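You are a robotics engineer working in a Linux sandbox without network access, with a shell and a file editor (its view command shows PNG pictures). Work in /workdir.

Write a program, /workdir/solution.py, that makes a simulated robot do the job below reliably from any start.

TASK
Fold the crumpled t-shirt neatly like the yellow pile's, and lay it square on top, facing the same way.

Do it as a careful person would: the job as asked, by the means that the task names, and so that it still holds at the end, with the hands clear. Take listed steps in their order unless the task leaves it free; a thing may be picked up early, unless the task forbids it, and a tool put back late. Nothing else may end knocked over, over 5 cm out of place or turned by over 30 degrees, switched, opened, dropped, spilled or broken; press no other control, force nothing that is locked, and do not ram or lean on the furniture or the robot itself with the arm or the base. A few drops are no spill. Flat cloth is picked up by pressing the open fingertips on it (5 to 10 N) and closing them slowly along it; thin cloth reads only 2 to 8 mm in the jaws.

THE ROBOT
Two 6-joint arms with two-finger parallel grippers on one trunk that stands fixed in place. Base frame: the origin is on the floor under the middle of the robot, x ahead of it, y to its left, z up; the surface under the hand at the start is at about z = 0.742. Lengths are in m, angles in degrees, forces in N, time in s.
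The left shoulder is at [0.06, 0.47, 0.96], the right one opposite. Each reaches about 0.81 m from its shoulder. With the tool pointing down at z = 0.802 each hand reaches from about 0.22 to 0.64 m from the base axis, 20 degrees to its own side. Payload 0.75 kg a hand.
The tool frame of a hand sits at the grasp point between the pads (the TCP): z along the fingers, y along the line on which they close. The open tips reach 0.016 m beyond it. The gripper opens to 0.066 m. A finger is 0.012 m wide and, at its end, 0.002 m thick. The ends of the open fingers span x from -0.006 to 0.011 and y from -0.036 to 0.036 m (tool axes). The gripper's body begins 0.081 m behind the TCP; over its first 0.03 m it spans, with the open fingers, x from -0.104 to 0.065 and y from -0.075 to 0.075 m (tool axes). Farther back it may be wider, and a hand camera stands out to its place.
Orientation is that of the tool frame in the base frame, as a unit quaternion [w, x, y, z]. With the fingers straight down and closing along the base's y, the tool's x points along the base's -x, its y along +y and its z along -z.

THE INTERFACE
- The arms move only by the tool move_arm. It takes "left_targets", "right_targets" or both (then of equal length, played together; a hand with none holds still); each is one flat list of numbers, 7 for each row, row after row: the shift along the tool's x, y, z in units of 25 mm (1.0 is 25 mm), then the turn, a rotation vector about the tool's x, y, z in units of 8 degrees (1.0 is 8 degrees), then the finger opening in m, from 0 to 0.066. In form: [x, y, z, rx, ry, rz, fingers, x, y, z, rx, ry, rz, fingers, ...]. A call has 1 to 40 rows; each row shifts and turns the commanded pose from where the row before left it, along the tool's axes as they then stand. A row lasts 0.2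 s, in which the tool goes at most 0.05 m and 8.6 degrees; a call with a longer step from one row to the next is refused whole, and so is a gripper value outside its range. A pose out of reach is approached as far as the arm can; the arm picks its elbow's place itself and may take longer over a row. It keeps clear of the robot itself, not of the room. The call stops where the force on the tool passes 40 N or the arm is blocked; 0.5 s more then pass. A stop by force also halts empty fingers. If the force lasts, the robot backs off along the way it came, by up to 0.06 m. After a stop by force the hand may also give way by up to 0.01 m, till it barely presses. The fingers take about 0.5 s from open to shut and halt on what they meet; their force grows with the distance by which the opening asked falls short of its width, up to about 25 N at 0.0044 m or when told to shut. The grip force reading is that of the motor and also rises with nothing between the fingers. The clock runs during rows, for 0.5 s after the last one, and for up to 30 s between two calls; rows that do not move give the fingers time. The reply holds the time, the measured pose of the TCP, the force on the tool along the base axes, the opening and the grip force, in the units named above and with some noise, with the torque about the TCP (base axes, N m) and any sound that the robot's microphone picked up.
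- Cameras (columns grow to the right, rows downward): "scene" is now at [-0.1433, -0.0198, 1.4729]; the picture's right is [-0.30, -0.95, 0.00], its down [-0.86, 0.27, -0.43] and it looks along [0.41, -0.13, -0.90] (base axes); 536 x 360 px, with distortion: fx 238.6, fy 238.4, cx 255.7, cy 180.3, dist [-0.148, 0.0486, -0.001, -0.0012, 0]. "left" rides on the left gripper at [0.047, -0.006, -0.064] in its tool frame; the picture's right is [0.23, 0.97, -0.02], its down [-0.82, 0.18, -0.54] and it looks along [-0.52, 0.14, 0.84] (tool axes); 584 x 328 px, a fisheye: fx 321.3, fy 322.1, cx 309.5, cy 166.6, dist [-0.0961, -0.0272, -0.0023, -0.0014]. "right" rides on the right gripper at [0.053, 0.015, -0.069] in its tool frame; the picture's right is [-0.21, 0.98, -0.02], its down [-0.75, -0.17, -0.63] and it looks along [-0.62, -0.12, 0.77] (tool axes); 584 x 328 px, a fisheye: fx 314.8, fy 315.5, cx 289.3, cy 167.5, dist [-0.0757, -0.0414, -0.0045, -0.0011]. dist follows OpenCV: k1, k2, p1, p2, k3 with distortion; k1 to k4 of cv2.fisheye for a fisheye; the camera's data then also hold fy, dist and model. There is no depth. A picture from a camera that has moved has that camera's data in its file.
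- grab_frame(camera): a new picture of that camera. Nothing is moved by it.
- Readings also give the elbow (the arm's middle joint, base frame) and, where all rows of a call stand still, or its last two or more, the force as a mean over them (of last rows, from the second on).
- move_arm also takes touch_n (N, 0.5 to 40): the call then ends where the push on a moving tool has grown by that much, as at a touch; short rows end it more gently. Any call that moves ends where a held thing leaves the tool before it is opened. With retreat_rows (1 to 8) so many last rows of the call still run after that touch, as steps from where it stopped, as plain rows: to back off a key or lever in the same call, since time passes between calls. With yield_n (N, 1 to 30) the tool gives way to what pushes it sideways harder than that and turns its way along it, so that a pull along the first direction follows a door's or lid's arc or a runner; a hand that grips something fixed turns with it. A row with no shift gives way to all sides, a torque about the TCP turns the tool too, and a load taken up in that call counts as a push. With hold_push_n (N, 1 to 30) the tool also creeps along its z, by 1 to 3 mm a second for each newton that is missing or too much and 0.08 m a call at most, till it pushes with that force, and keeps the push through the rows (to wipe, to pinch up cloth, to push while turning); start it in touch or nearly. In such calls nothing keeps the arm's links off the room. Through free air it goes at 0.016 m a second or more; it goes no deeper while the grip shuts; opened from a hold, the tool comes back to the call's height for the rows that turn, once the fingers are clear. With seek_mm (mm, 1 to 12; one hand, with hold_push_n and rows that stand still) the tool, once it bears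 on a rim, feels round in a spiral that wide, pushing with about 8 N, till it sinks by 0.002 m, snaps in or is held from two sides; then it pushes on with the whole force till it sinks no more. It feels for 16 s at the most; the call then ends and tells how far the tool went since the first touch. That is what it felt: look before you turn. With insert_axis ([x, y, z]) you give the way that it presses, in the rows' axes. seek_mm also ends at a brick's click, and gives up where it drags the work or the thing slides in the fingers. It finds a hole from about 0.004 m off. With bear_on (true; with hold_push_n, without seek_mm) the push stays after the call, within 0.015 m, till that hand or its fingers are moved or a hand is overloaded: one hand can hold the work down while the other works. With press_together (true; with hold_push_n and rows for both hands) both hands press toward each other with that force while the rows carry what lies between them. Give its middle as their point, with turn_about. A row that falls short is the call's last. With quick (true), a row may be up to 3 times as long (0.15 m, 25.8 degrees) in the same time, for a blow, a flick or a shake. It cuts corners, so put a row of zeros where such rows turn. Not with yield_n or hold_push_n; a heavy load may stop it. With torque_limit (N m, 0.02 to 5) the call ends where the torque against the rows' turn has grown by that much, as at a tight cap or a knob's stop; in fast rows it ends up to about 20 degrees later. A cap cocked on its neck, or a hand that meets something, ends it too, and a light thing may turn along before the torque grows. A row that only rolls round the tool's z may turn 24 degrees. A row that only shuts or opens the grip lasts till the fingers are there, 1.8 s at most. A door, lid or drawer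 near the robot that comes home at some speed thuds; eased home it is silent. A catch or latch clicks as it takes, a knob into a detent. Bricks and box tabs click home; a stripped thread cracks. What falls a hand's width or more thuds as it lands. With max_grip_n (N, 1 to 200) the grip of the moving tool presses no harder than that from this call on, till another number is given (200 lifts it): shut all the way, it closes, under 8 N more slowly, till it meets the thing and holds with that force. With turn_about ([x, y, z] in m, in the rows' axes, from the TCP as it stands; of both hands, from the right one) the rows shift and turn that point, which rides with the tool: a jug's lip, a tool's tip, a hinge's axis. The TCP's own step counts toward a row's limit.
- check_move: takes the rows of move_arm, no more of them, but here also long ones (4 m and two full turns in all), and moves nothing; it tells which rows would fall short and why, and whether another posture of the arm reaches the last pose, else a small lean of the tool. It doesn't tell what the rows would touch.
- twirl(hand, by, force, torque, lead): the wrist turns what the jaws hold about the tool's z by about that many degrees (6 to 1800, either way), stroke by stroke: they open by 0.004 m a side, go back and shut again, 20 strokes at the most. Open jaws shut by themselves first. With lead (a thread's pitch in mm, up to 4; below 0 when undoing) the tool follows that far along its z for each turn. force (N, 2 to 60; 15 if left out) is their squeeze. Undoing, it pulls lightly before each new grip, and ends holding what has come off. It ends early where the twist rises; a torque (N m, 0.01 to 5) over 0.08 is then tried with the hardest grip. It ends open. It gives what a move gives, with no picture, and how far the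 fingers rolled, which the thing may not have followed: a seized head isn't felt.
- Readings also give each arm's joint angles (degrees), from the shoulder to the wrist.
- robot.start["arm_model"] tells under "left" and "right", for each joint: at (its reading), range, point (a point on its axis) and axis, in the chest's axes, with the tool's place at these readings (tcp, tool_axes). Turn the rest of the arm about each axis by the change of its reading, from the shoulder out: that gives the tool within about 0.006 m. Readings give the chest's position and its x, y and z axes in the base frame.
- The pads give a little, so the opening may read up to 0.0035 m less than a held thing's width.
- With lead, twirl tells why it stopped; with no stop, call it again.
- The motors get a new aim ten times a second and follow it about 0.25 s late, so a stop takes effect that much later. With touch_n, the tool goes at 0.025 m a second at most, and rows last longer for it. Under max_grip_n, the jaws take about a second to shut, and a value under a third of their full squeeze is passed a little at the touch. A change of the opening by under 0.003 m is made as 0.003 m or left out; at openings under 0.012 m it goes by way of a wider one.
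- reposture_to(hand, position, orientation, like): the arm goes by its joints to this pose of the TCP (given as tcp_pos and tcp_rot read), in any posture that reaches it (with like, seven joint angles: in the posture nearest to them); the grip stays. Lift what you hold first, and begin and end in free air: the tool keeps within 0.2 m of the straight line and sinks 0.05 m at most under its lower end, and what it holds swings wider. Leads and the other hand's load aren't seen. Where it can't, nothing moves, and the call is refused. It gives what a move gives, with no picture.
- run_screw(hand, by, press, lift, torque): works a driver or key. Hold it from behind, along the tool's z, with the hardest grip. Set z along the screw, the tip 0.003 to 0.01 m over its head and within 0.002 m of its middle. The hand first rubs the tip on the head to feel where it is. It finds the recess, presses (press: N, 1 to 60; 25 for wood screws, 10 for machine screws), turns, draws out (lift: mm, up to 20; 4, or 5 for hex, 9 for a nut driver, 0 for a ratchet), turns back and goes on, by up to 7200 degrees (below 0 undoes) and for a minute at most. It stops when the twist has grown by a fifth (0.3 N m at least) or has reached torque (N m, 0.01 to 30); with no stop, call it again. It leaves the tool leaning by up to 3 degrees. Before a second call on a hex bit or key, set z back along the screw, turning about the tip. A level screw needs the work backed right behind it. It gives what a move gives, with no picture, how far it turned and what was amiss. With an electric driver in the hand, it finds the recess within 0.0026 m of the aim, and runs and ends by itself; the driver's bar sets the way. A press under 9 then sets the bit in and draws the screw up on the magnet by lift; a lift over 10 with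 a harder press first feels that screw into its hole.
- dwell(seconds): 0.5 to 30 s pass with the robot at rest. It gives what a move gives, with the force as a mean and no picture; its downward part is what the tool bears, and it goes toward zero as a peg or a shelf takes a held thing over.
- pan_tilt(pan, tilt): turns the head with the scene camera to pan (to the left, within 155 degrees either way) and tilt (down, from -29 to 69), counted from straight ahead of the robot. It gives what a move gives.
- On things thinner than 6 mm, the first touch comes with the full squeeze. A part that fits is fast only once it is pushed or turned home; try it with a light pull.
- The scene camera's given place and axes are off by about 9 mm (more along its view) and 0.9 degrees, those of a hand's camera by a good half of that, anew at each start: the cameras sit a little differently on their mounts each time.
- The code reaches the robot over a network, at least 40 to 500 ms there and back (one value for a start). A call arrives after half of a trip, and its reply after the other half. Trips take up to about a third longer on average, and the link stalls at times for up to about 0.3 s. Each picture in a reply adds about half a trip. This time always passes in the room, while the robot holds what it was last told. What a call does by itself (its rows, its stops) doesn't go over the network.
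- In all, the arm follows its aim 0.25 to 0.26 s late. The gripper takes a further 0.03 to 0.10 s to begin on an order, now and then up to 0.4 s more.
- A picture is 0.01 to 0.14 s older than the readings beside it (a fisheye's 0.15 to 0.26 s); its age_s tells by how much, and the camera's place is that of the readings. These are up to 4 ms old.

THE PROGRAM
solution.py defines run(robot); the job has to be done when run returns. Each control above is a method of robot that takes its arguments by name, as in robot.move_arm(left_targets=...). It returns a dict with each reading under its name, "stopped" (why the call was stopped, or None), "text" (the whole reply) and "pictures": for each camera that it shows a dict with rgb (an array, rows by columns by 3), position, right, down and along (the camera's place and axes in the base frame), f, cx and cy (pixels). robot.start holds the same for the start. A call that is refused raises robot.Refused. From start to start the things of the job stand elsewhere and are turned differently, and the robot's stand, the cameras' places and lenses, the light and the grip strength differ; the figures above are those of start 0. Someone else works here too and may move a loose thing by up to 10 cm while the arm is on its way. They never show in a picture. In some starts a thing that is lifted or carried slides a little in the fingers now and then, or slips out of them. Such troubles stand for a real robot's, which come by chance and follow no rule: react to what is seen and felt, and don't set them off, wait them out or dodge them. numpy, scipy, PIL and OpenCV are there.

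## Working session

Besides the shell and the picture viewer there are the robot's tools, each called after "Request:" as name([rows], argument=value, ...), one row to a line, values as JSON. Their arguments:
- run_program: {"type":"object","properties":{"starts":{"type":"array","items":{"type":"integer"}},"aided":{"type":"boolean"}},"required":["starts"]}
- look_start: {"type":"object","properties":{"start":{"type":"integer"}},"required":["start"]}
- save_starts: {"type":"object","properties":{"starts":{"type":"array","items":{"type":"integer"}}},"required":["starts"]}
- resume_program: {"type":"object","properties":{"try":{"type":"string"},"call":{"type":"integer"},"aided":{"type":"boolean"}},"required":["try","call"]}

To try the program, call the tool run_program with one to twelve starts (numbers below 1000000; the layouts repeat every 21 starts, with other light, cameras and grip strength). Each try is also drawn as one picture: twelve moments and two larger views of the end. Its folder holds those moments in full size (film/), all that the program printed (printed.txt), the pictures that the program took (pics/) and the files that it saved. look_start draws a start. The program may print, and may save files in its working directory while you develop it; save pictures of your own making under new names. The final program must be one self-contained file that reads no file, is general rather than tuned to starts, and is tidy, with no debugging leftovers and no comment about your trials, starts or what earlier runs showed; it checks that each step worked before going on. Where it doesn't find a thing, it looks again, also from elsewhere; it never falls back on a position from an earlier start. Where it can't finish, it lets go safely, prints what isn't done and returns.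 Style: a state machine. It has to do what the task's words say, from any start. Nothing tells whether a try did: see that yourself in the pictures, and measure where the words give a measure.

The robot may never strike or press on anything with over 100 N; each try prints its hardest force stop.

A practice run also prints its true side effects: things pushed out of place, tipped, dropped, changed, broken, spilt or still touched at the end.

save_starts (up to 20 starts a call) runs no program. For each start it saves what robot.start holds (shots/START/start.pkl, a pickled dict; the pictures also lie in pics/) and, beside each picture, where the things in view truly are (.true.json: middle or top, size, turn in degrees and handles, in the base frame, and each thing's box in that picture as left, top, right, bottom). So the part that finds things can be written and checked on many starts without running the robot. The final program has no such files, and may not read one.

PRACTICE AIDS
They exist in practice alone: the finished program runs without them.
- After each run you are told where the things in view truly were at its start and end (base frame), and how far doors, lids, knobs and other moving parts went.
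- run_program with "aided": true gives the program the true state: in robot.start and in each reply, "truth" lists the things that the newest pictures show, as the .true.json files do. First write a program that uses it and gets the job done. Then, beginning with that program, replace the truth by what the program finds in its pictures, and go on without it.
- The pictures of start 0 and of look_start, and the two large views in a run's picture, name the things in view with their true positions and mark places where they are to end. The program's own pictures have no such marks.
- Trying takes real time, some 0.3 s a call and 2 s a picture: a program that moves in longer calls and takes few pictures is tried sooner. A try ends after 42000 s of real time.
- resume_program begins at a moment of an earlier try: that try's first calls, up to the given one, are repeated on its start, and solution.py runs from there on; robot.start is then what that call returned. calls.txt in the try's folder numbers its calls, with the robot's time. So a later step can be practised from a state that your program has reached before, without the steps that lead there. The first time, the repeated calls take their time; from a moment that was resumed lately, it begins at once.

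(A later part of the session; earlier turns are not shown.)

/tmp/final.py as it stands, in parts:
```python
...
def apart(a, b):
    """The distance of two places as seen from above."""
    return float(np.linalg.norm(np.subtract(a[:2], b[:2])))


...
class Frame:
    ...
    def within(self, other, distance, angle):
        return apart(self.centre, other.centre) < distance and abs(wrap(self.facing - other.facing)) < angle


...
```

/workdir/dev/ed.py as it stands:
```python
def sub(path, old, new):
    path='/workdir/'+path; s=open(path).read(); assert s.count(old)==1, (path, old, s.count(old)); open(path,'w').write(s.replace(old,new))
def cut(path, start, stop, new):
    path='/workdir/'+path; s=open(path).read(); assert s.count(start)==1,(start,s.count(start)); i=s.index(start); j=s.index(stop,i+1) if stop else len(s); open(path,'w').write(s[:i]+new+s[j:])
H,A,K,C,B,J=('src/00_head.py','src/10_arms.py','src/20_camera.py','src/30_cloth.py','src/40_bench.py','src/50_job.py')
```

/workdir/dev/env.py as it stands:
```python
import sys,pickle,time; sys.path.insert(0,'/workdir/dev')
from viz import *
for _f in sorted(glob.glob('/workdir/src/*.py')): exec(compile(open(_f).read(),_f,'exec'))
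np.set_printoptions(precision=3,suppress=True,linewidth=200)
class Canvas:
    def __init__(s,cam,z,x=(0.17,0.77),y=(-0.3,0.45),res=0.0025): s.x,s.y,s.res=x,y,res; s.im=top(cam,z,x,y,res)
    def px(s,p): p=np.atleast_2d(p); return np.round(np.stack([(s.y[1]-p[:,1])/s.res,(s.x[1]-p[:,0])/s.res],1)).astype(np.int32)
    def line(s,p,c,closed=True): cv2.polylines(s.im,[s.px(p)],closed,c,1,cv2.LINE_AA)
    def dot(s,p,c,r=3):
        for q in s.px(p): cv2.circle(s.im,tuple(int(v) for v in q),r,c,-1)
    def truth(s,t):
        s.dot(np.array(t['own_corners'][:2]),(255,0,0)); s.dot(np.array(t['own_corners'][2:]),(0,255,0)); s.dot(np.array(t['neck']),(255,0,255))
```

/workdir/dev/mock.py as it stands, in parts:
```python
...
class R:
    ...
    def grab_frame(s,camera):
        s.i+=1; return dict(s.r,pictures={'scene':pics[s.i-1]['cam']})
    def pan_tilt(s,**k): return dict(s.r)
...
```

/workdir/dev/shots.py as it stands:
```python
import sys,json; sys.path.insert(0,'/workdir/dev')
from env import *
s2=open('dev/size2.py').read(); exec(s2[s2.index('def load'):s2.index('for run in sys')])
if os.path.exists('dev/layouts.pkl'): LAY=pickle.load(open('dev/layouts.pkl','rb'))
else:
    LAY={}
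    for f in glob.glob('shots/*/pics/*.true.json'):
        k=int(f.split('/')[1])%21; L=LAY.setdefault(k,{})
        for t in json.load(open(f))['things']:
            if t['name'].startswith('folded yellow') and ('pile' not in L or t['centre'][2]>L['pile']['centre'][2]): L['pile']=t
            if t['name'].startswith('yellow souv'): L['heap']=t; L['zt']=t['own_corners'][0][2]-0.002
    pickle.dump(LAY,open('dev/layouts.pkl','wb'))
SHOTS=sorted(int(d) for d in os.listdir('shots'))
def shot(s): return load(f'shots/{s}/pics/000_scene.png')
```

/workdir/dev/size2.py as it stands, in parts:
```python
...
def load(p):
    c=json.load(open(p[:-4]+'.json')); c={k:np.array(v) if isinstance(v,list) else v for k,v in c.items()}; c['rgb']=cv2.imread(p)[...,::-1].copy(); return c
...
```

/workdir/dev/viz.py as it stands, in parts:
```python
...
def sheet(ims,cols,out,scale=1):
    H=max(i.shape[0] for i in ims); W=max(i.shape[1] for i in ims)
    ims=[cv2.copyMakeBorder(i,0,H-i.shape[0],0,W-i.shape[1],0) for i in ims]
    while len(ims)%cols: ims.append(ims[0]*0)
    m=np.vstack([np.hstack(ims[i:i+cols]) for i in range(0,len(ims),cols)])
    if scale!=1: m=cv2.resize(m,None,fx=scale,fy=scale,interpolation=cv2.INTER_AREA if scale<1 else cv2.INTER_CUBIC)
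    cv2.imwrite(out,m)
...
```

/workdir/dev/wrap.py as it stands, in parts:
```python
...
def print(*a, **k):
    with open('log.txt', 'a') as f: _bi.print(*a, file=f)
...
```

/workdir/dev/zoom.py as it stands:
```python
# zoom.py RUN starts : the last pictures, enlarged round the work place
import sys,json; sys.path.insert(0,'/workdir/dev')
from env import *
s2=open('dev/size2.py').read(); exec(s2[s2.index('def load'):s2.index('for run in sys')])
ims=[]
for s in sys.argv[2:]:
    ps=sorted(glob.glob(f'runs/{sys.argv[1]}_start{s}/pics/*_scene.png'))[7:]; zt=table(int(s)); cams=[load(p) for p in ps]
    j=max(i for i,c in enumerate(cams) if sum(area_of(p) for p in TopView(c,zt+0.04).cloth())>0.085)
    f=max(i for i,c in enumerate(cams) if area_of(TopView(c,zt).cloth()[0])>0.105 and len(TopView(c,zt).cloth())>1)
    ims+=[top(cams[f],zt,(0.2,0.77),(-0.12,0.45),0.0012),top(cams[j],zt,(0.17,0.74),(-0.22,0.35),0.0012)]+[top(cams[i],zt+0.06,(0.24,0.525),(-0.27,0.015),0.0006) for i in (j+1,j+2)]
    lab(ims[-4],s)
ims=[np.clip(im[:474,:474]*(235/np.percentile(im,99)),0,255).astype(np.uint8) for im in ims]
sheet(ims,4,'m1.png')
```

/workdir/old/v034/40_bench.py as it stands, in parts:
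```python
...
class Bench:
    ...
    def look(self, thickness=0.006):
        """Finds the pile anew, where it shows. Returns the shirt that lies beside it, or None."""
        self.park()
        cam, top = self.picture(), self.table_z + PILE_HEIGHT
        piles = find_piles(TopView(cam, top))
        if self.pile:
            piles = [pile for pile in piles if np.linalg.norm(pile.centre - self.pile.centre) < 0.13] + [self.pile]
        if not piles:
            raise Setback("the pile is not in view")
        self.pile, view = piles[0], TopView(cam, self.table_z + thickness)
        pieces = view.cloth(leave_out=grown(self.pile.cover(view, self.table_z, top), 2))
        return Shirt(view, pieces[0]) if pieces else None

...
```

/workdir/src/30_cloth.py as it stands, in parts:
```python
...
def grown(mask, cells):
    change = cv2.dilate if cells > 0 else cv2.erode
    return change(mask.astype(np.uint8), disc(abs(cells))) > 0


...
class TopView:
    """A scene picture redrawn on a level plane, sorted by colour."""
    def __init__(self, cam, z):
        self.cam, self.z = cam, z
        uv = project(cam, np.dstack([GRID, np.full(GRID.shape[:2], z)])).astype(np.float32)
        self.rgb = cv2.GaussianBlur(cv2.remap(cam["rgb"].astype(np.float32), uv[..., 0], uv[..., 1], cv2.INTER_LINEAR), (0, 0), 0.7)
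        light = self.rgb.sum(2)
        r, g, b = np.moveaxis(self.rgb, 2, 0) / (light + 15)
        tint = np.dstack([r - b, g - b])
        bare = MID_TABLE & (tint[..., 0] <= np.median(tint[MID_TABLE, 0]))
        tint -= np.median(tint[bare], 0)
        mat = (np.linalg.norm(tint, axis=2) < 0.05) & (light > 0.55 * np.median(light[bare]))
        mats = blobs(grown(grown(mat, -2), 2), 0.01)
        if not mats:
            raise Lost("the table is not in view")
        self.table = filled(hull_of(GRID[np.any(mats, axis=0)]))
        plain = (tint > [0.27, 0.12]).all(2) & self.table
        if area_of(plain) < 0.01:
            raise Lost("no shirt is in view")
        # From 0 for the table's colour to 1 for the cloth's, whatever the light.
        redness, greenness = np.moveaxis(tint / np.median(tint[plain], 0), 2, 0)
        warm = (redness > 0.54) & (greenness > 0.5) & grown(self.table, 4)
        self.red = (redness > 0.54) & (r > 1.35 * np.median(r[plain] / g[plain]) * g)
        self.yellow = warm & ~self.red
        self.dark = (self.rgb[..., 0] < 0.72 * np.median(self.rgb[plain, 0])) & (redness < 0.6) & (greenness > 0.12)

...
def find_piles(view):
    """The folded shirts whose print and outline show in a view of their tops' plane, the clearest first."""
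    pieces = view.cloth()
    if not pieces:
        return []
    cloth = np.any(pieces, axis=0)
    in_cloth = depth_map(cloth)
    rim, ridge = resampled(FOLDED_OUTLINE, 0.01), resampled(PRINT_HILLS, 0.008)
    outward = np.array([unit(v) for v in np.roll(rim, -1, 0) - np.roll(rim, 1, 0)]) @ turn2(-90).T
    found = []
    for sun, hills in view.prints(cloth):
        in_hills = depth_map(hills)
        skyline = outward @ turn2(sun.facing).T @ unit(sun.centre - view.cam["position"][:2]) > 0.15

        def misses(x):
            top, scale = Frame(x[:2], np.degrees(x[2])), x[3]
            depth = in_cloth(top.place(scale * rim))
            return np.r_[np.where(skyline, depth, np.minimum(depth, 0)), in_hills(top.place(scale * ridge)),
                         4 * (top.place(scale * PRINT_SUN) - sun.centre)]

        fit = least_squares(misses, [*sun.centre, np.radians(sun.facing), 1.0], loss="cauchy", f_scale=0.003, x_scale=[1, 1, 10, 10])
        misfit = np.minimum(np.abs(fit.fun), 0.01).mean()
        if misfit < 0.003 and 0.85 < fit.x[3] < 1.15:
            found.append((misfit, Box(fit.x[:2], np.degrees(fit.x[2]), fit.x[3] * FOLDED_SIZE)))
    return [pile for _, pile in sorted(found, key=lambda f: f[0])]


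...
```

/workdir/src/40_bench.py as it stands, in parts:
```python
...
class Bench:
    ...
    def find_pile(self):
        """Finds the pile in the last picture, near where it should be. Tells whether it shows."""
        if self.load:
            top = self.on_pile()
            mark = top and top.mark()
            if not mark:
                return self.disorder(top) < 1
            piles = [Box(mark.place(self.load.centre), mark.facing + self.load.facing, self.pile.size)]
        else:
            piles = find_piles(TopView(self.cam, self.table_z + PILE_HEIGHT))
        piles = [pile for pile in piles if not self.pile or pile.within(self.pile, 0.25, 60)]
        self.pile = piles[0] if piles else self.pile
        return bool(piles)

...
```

```bash
cd /workdir && python3 - <<'E'
import sys; sys.path.insert(0,'dev')
from ed import *
sub(C,"warm = (redness > 0.54) & (greenness > 0.5) & grown(self.table, 4)\n        self.red = (redness > 0.54) & (r > 1.35 * np.median(r[plain] / g[plain]) * g)\n        self.yellow = warm & ~self.red\n",
 "warm = redness > 0.58\n        self.red = warm & (r > 1.35 * np.median(r[plain] / g[plain]) * g)\n        self.yellow = warm & (greenness > 0.53) & ~self.red & grown(self.table, 4)\n")
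sub(C,"& (redness < 0.6) & (greenness > 0.12)","& (greenness > 0.12) & ~warm")
sub(C,"if misfit < 0.003 and","if misfit < 0.0033 and")
sub(B,'''        piles = [pile for pile in piles if not self.pile or pile.within(self.pile, 0.25, 60)]
''','''        if self.pile:
            piles = [pile for pile in piles if pile.within(self.pile, 0.25, 60)]
            piles.sort(key=lambda pile: apart(pile.centre, self.pile.centre))
''')
E
python3 dev/pfit.py | grep -E "shots|runs|found|misfit|width|hills"; python3 dev/cmp.py v058 055 057 054
cat > solution.py <<'E'
def run(robot):
    for i in range(2): print(robot.grab_frame(camera="scene")["pictures"]["scene"]["rgb"].mean())
    robot.pan_tilt(pan=-5, tilt=50)
    for i in range(2): print(robot.grab_frame(camera="scene")["pictures"]["scene"]["rgb"].mean())
    print('start', robot.start["pictures"]["scene"]["rgb"].mean())
E
python3 - <<'E'
import sys; sys.path.insert(0,'dev')
from shots import *
ims=[]
for s in (5068,5040,5034,5055,5081,5042,5026,5050,5089,5157,'runs/059_start440/pics/041_scene.png','runs/059_start421/pics/068_scene.png'):
    c=shot(s) if isinstance(s,int) else load(s); V=TopView(c,0.76); im=V.rgb[...,::-1].astype(np.uint8); m=im//2
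    m[V.table]+=40; m[V.yellow]=(0,220,220); m[V.red]=(0,0,255); m[V.dark&V.table]=(0,140,0); x=np.ascontiguousarray(m[::-1,::-1]); lab(x,str(s)); ims.append(x)
sheet(ims,3,'m1.png')
E
```

```text
shots 223 lost [5150.] hidden 42
not found []
  misfit  [0.907 1.202 1.537 2.139 2.314] mean 1.57 sd 0.28 [5002 5023] [  19 5017  103]
  width   [180.527 183.028 188.89  195.034 199.845] mean 188.84 sd 3.72 [5004 5177] [5044   62   21]
  hills   [23.25  25.181 28.875 31.625 34.375] mean 28.66 sd 1.98 [5060 5134] [5121 5059   21]
runs 36 lost [] hidden 0
not found []
  misfit  [1.033 1.18  1.525 2.019 2.337] mean 1.57 sd 0.27 [214 431] [1262   19  439]
  width   [182.596 184.702 188.705 191.558 192.437] mean 188.50 sd 2.41 [431 421] [429   2 438]
  hills   [23.875 25.5   28.656 30.922 31.625] mean 28.51 sd 1.69 [1262  421] [223 217 220]
area 221 mean [0.217] sd [10.577] differ []
hem 90 mean [ 0.178  0.046 -0.002  0.191] sd [1.09  0.993 1.198 1.161] differ []
waist 48 mean [ 0.047 -0.017 -0.116  0.046] sd [2.743 0.95  1.545 1.398] differ []
halved 72 mean [-0.01  -0.029  0.006  0.245] sd [0.232 0.246 0.066 1.766] differ []
sun 126 mean [-0.027  0.028  0.021] sd [0.23  0.16  0.396] differ []
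pile 221 mean [-0.039 -0.02  -0.029  0.042] sd [0.506 0.356 0.333 1.063] differ []
mark 106 mean [-0.009  0.     0.042] sd [0.218 0.182 0.217] differ []
dis 106 mean [0.007] sd [0.033] differ []
[(1.98, -0.0, '057_start1', 3), (2.41, 0.93, '054_start11', 7), (2.44, 0.93, '057_start11', 5), (2.49, 0.91, '055_start21', 5), (2.49, 0.93, '055_start23', 9), (2.5, 0.93, '055_start23', 13)]
```

View /workdir/m1.png

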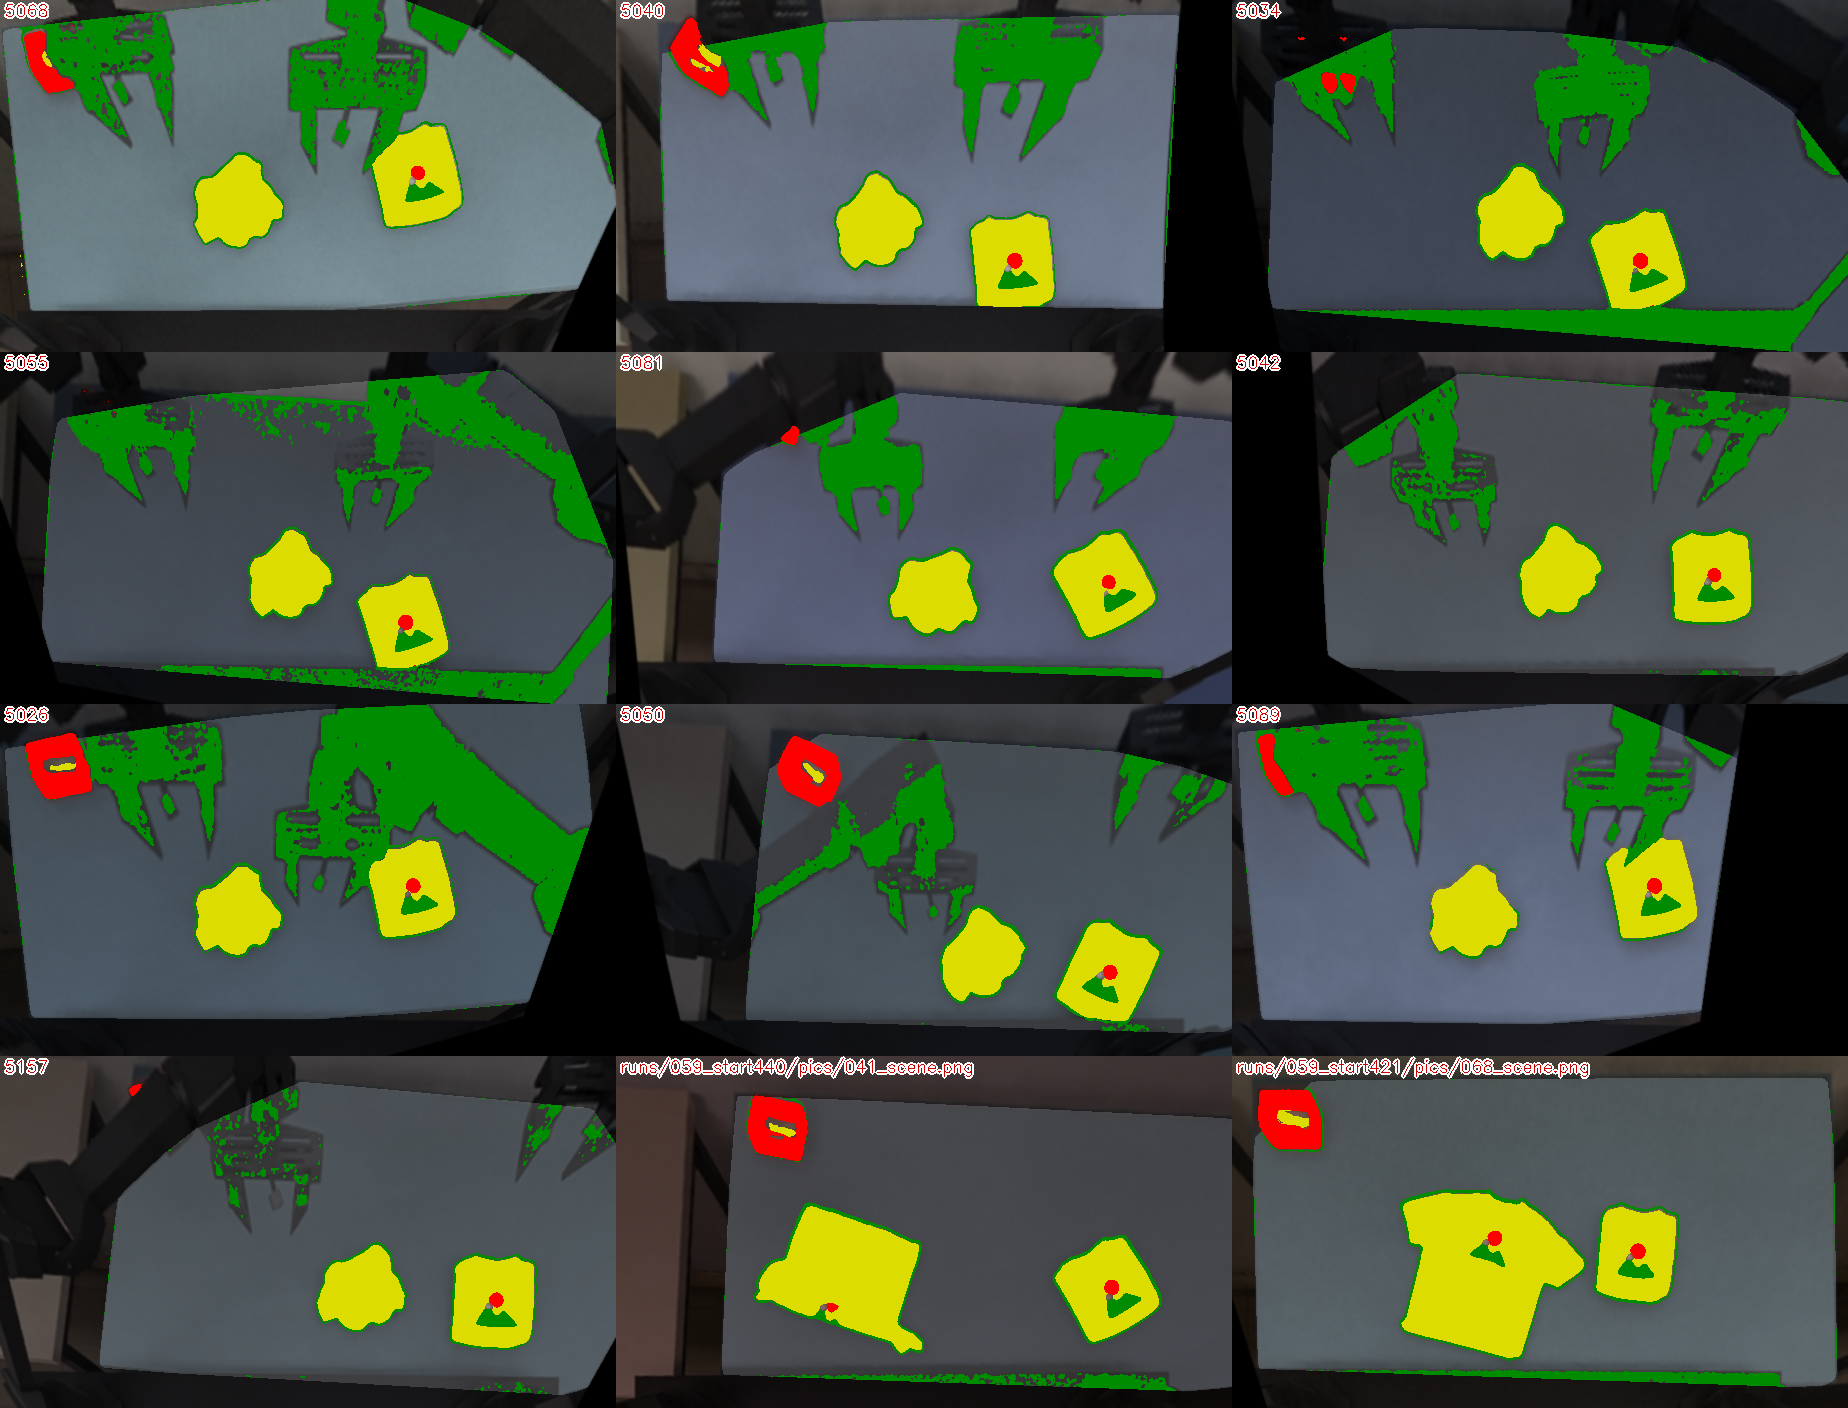

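Request:
run_program(starts=[5150], aided=true)

```text
start 5150: the program ran to its end; ended at 3 s after 5 calls; force stops 0; side effects: none; picture: runs/069_start5150/film.png
truly, at the start (base frame, m): yellow souvenir t-shirt middle [0.392, -0.124, 0.76], its own corners (two of the hem, then the upper outer ends) [[0.342, -0.083, 0.734], [0.333, -0.174, 0.734], [0.35, -0.211, 0.733], [0.385, -0.031, 0.733]], the middle of its top edge [0.476, -0.182, 0.734], 21% lying open; folded yellow t-shirt middle [0.386, -0.427, 0.763], turned -93.0 degrees; folded yellow t-shirt middle [0.396, -0.427, 0.742], turned -96.0 degrees
truly, at the end (base frame, m): yellow souvenir t-shirt middle [0.392, -0.124, 0.76], its own corners (two of the hem, then the upper outer ends) [[0.342, -0.083, 0.734], [0.333, -0.174, 0.734], [0.35, -0.211, 0.733], [0.385, -0.031, 0.733]], the middle of its top edge [0.476, -0.182, 0.734], 21% lying open; folded yellow t-shirt middle [0.386, -0.427, 0.763], turned -93.0 degrees; folded yellow t-shirt middle [0.396, -0.427, 0.742], turned -96.0 degrees
248.1430296434494
248.16577183526812
248.21803655334438
248.21692924267552
start 248.16329636539524
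```

```bash
cd /workdir && cat src/*.py > solution.py; python3 dev/zoom.py 059 422 1262 429 1260
```

```text
(no output)
```

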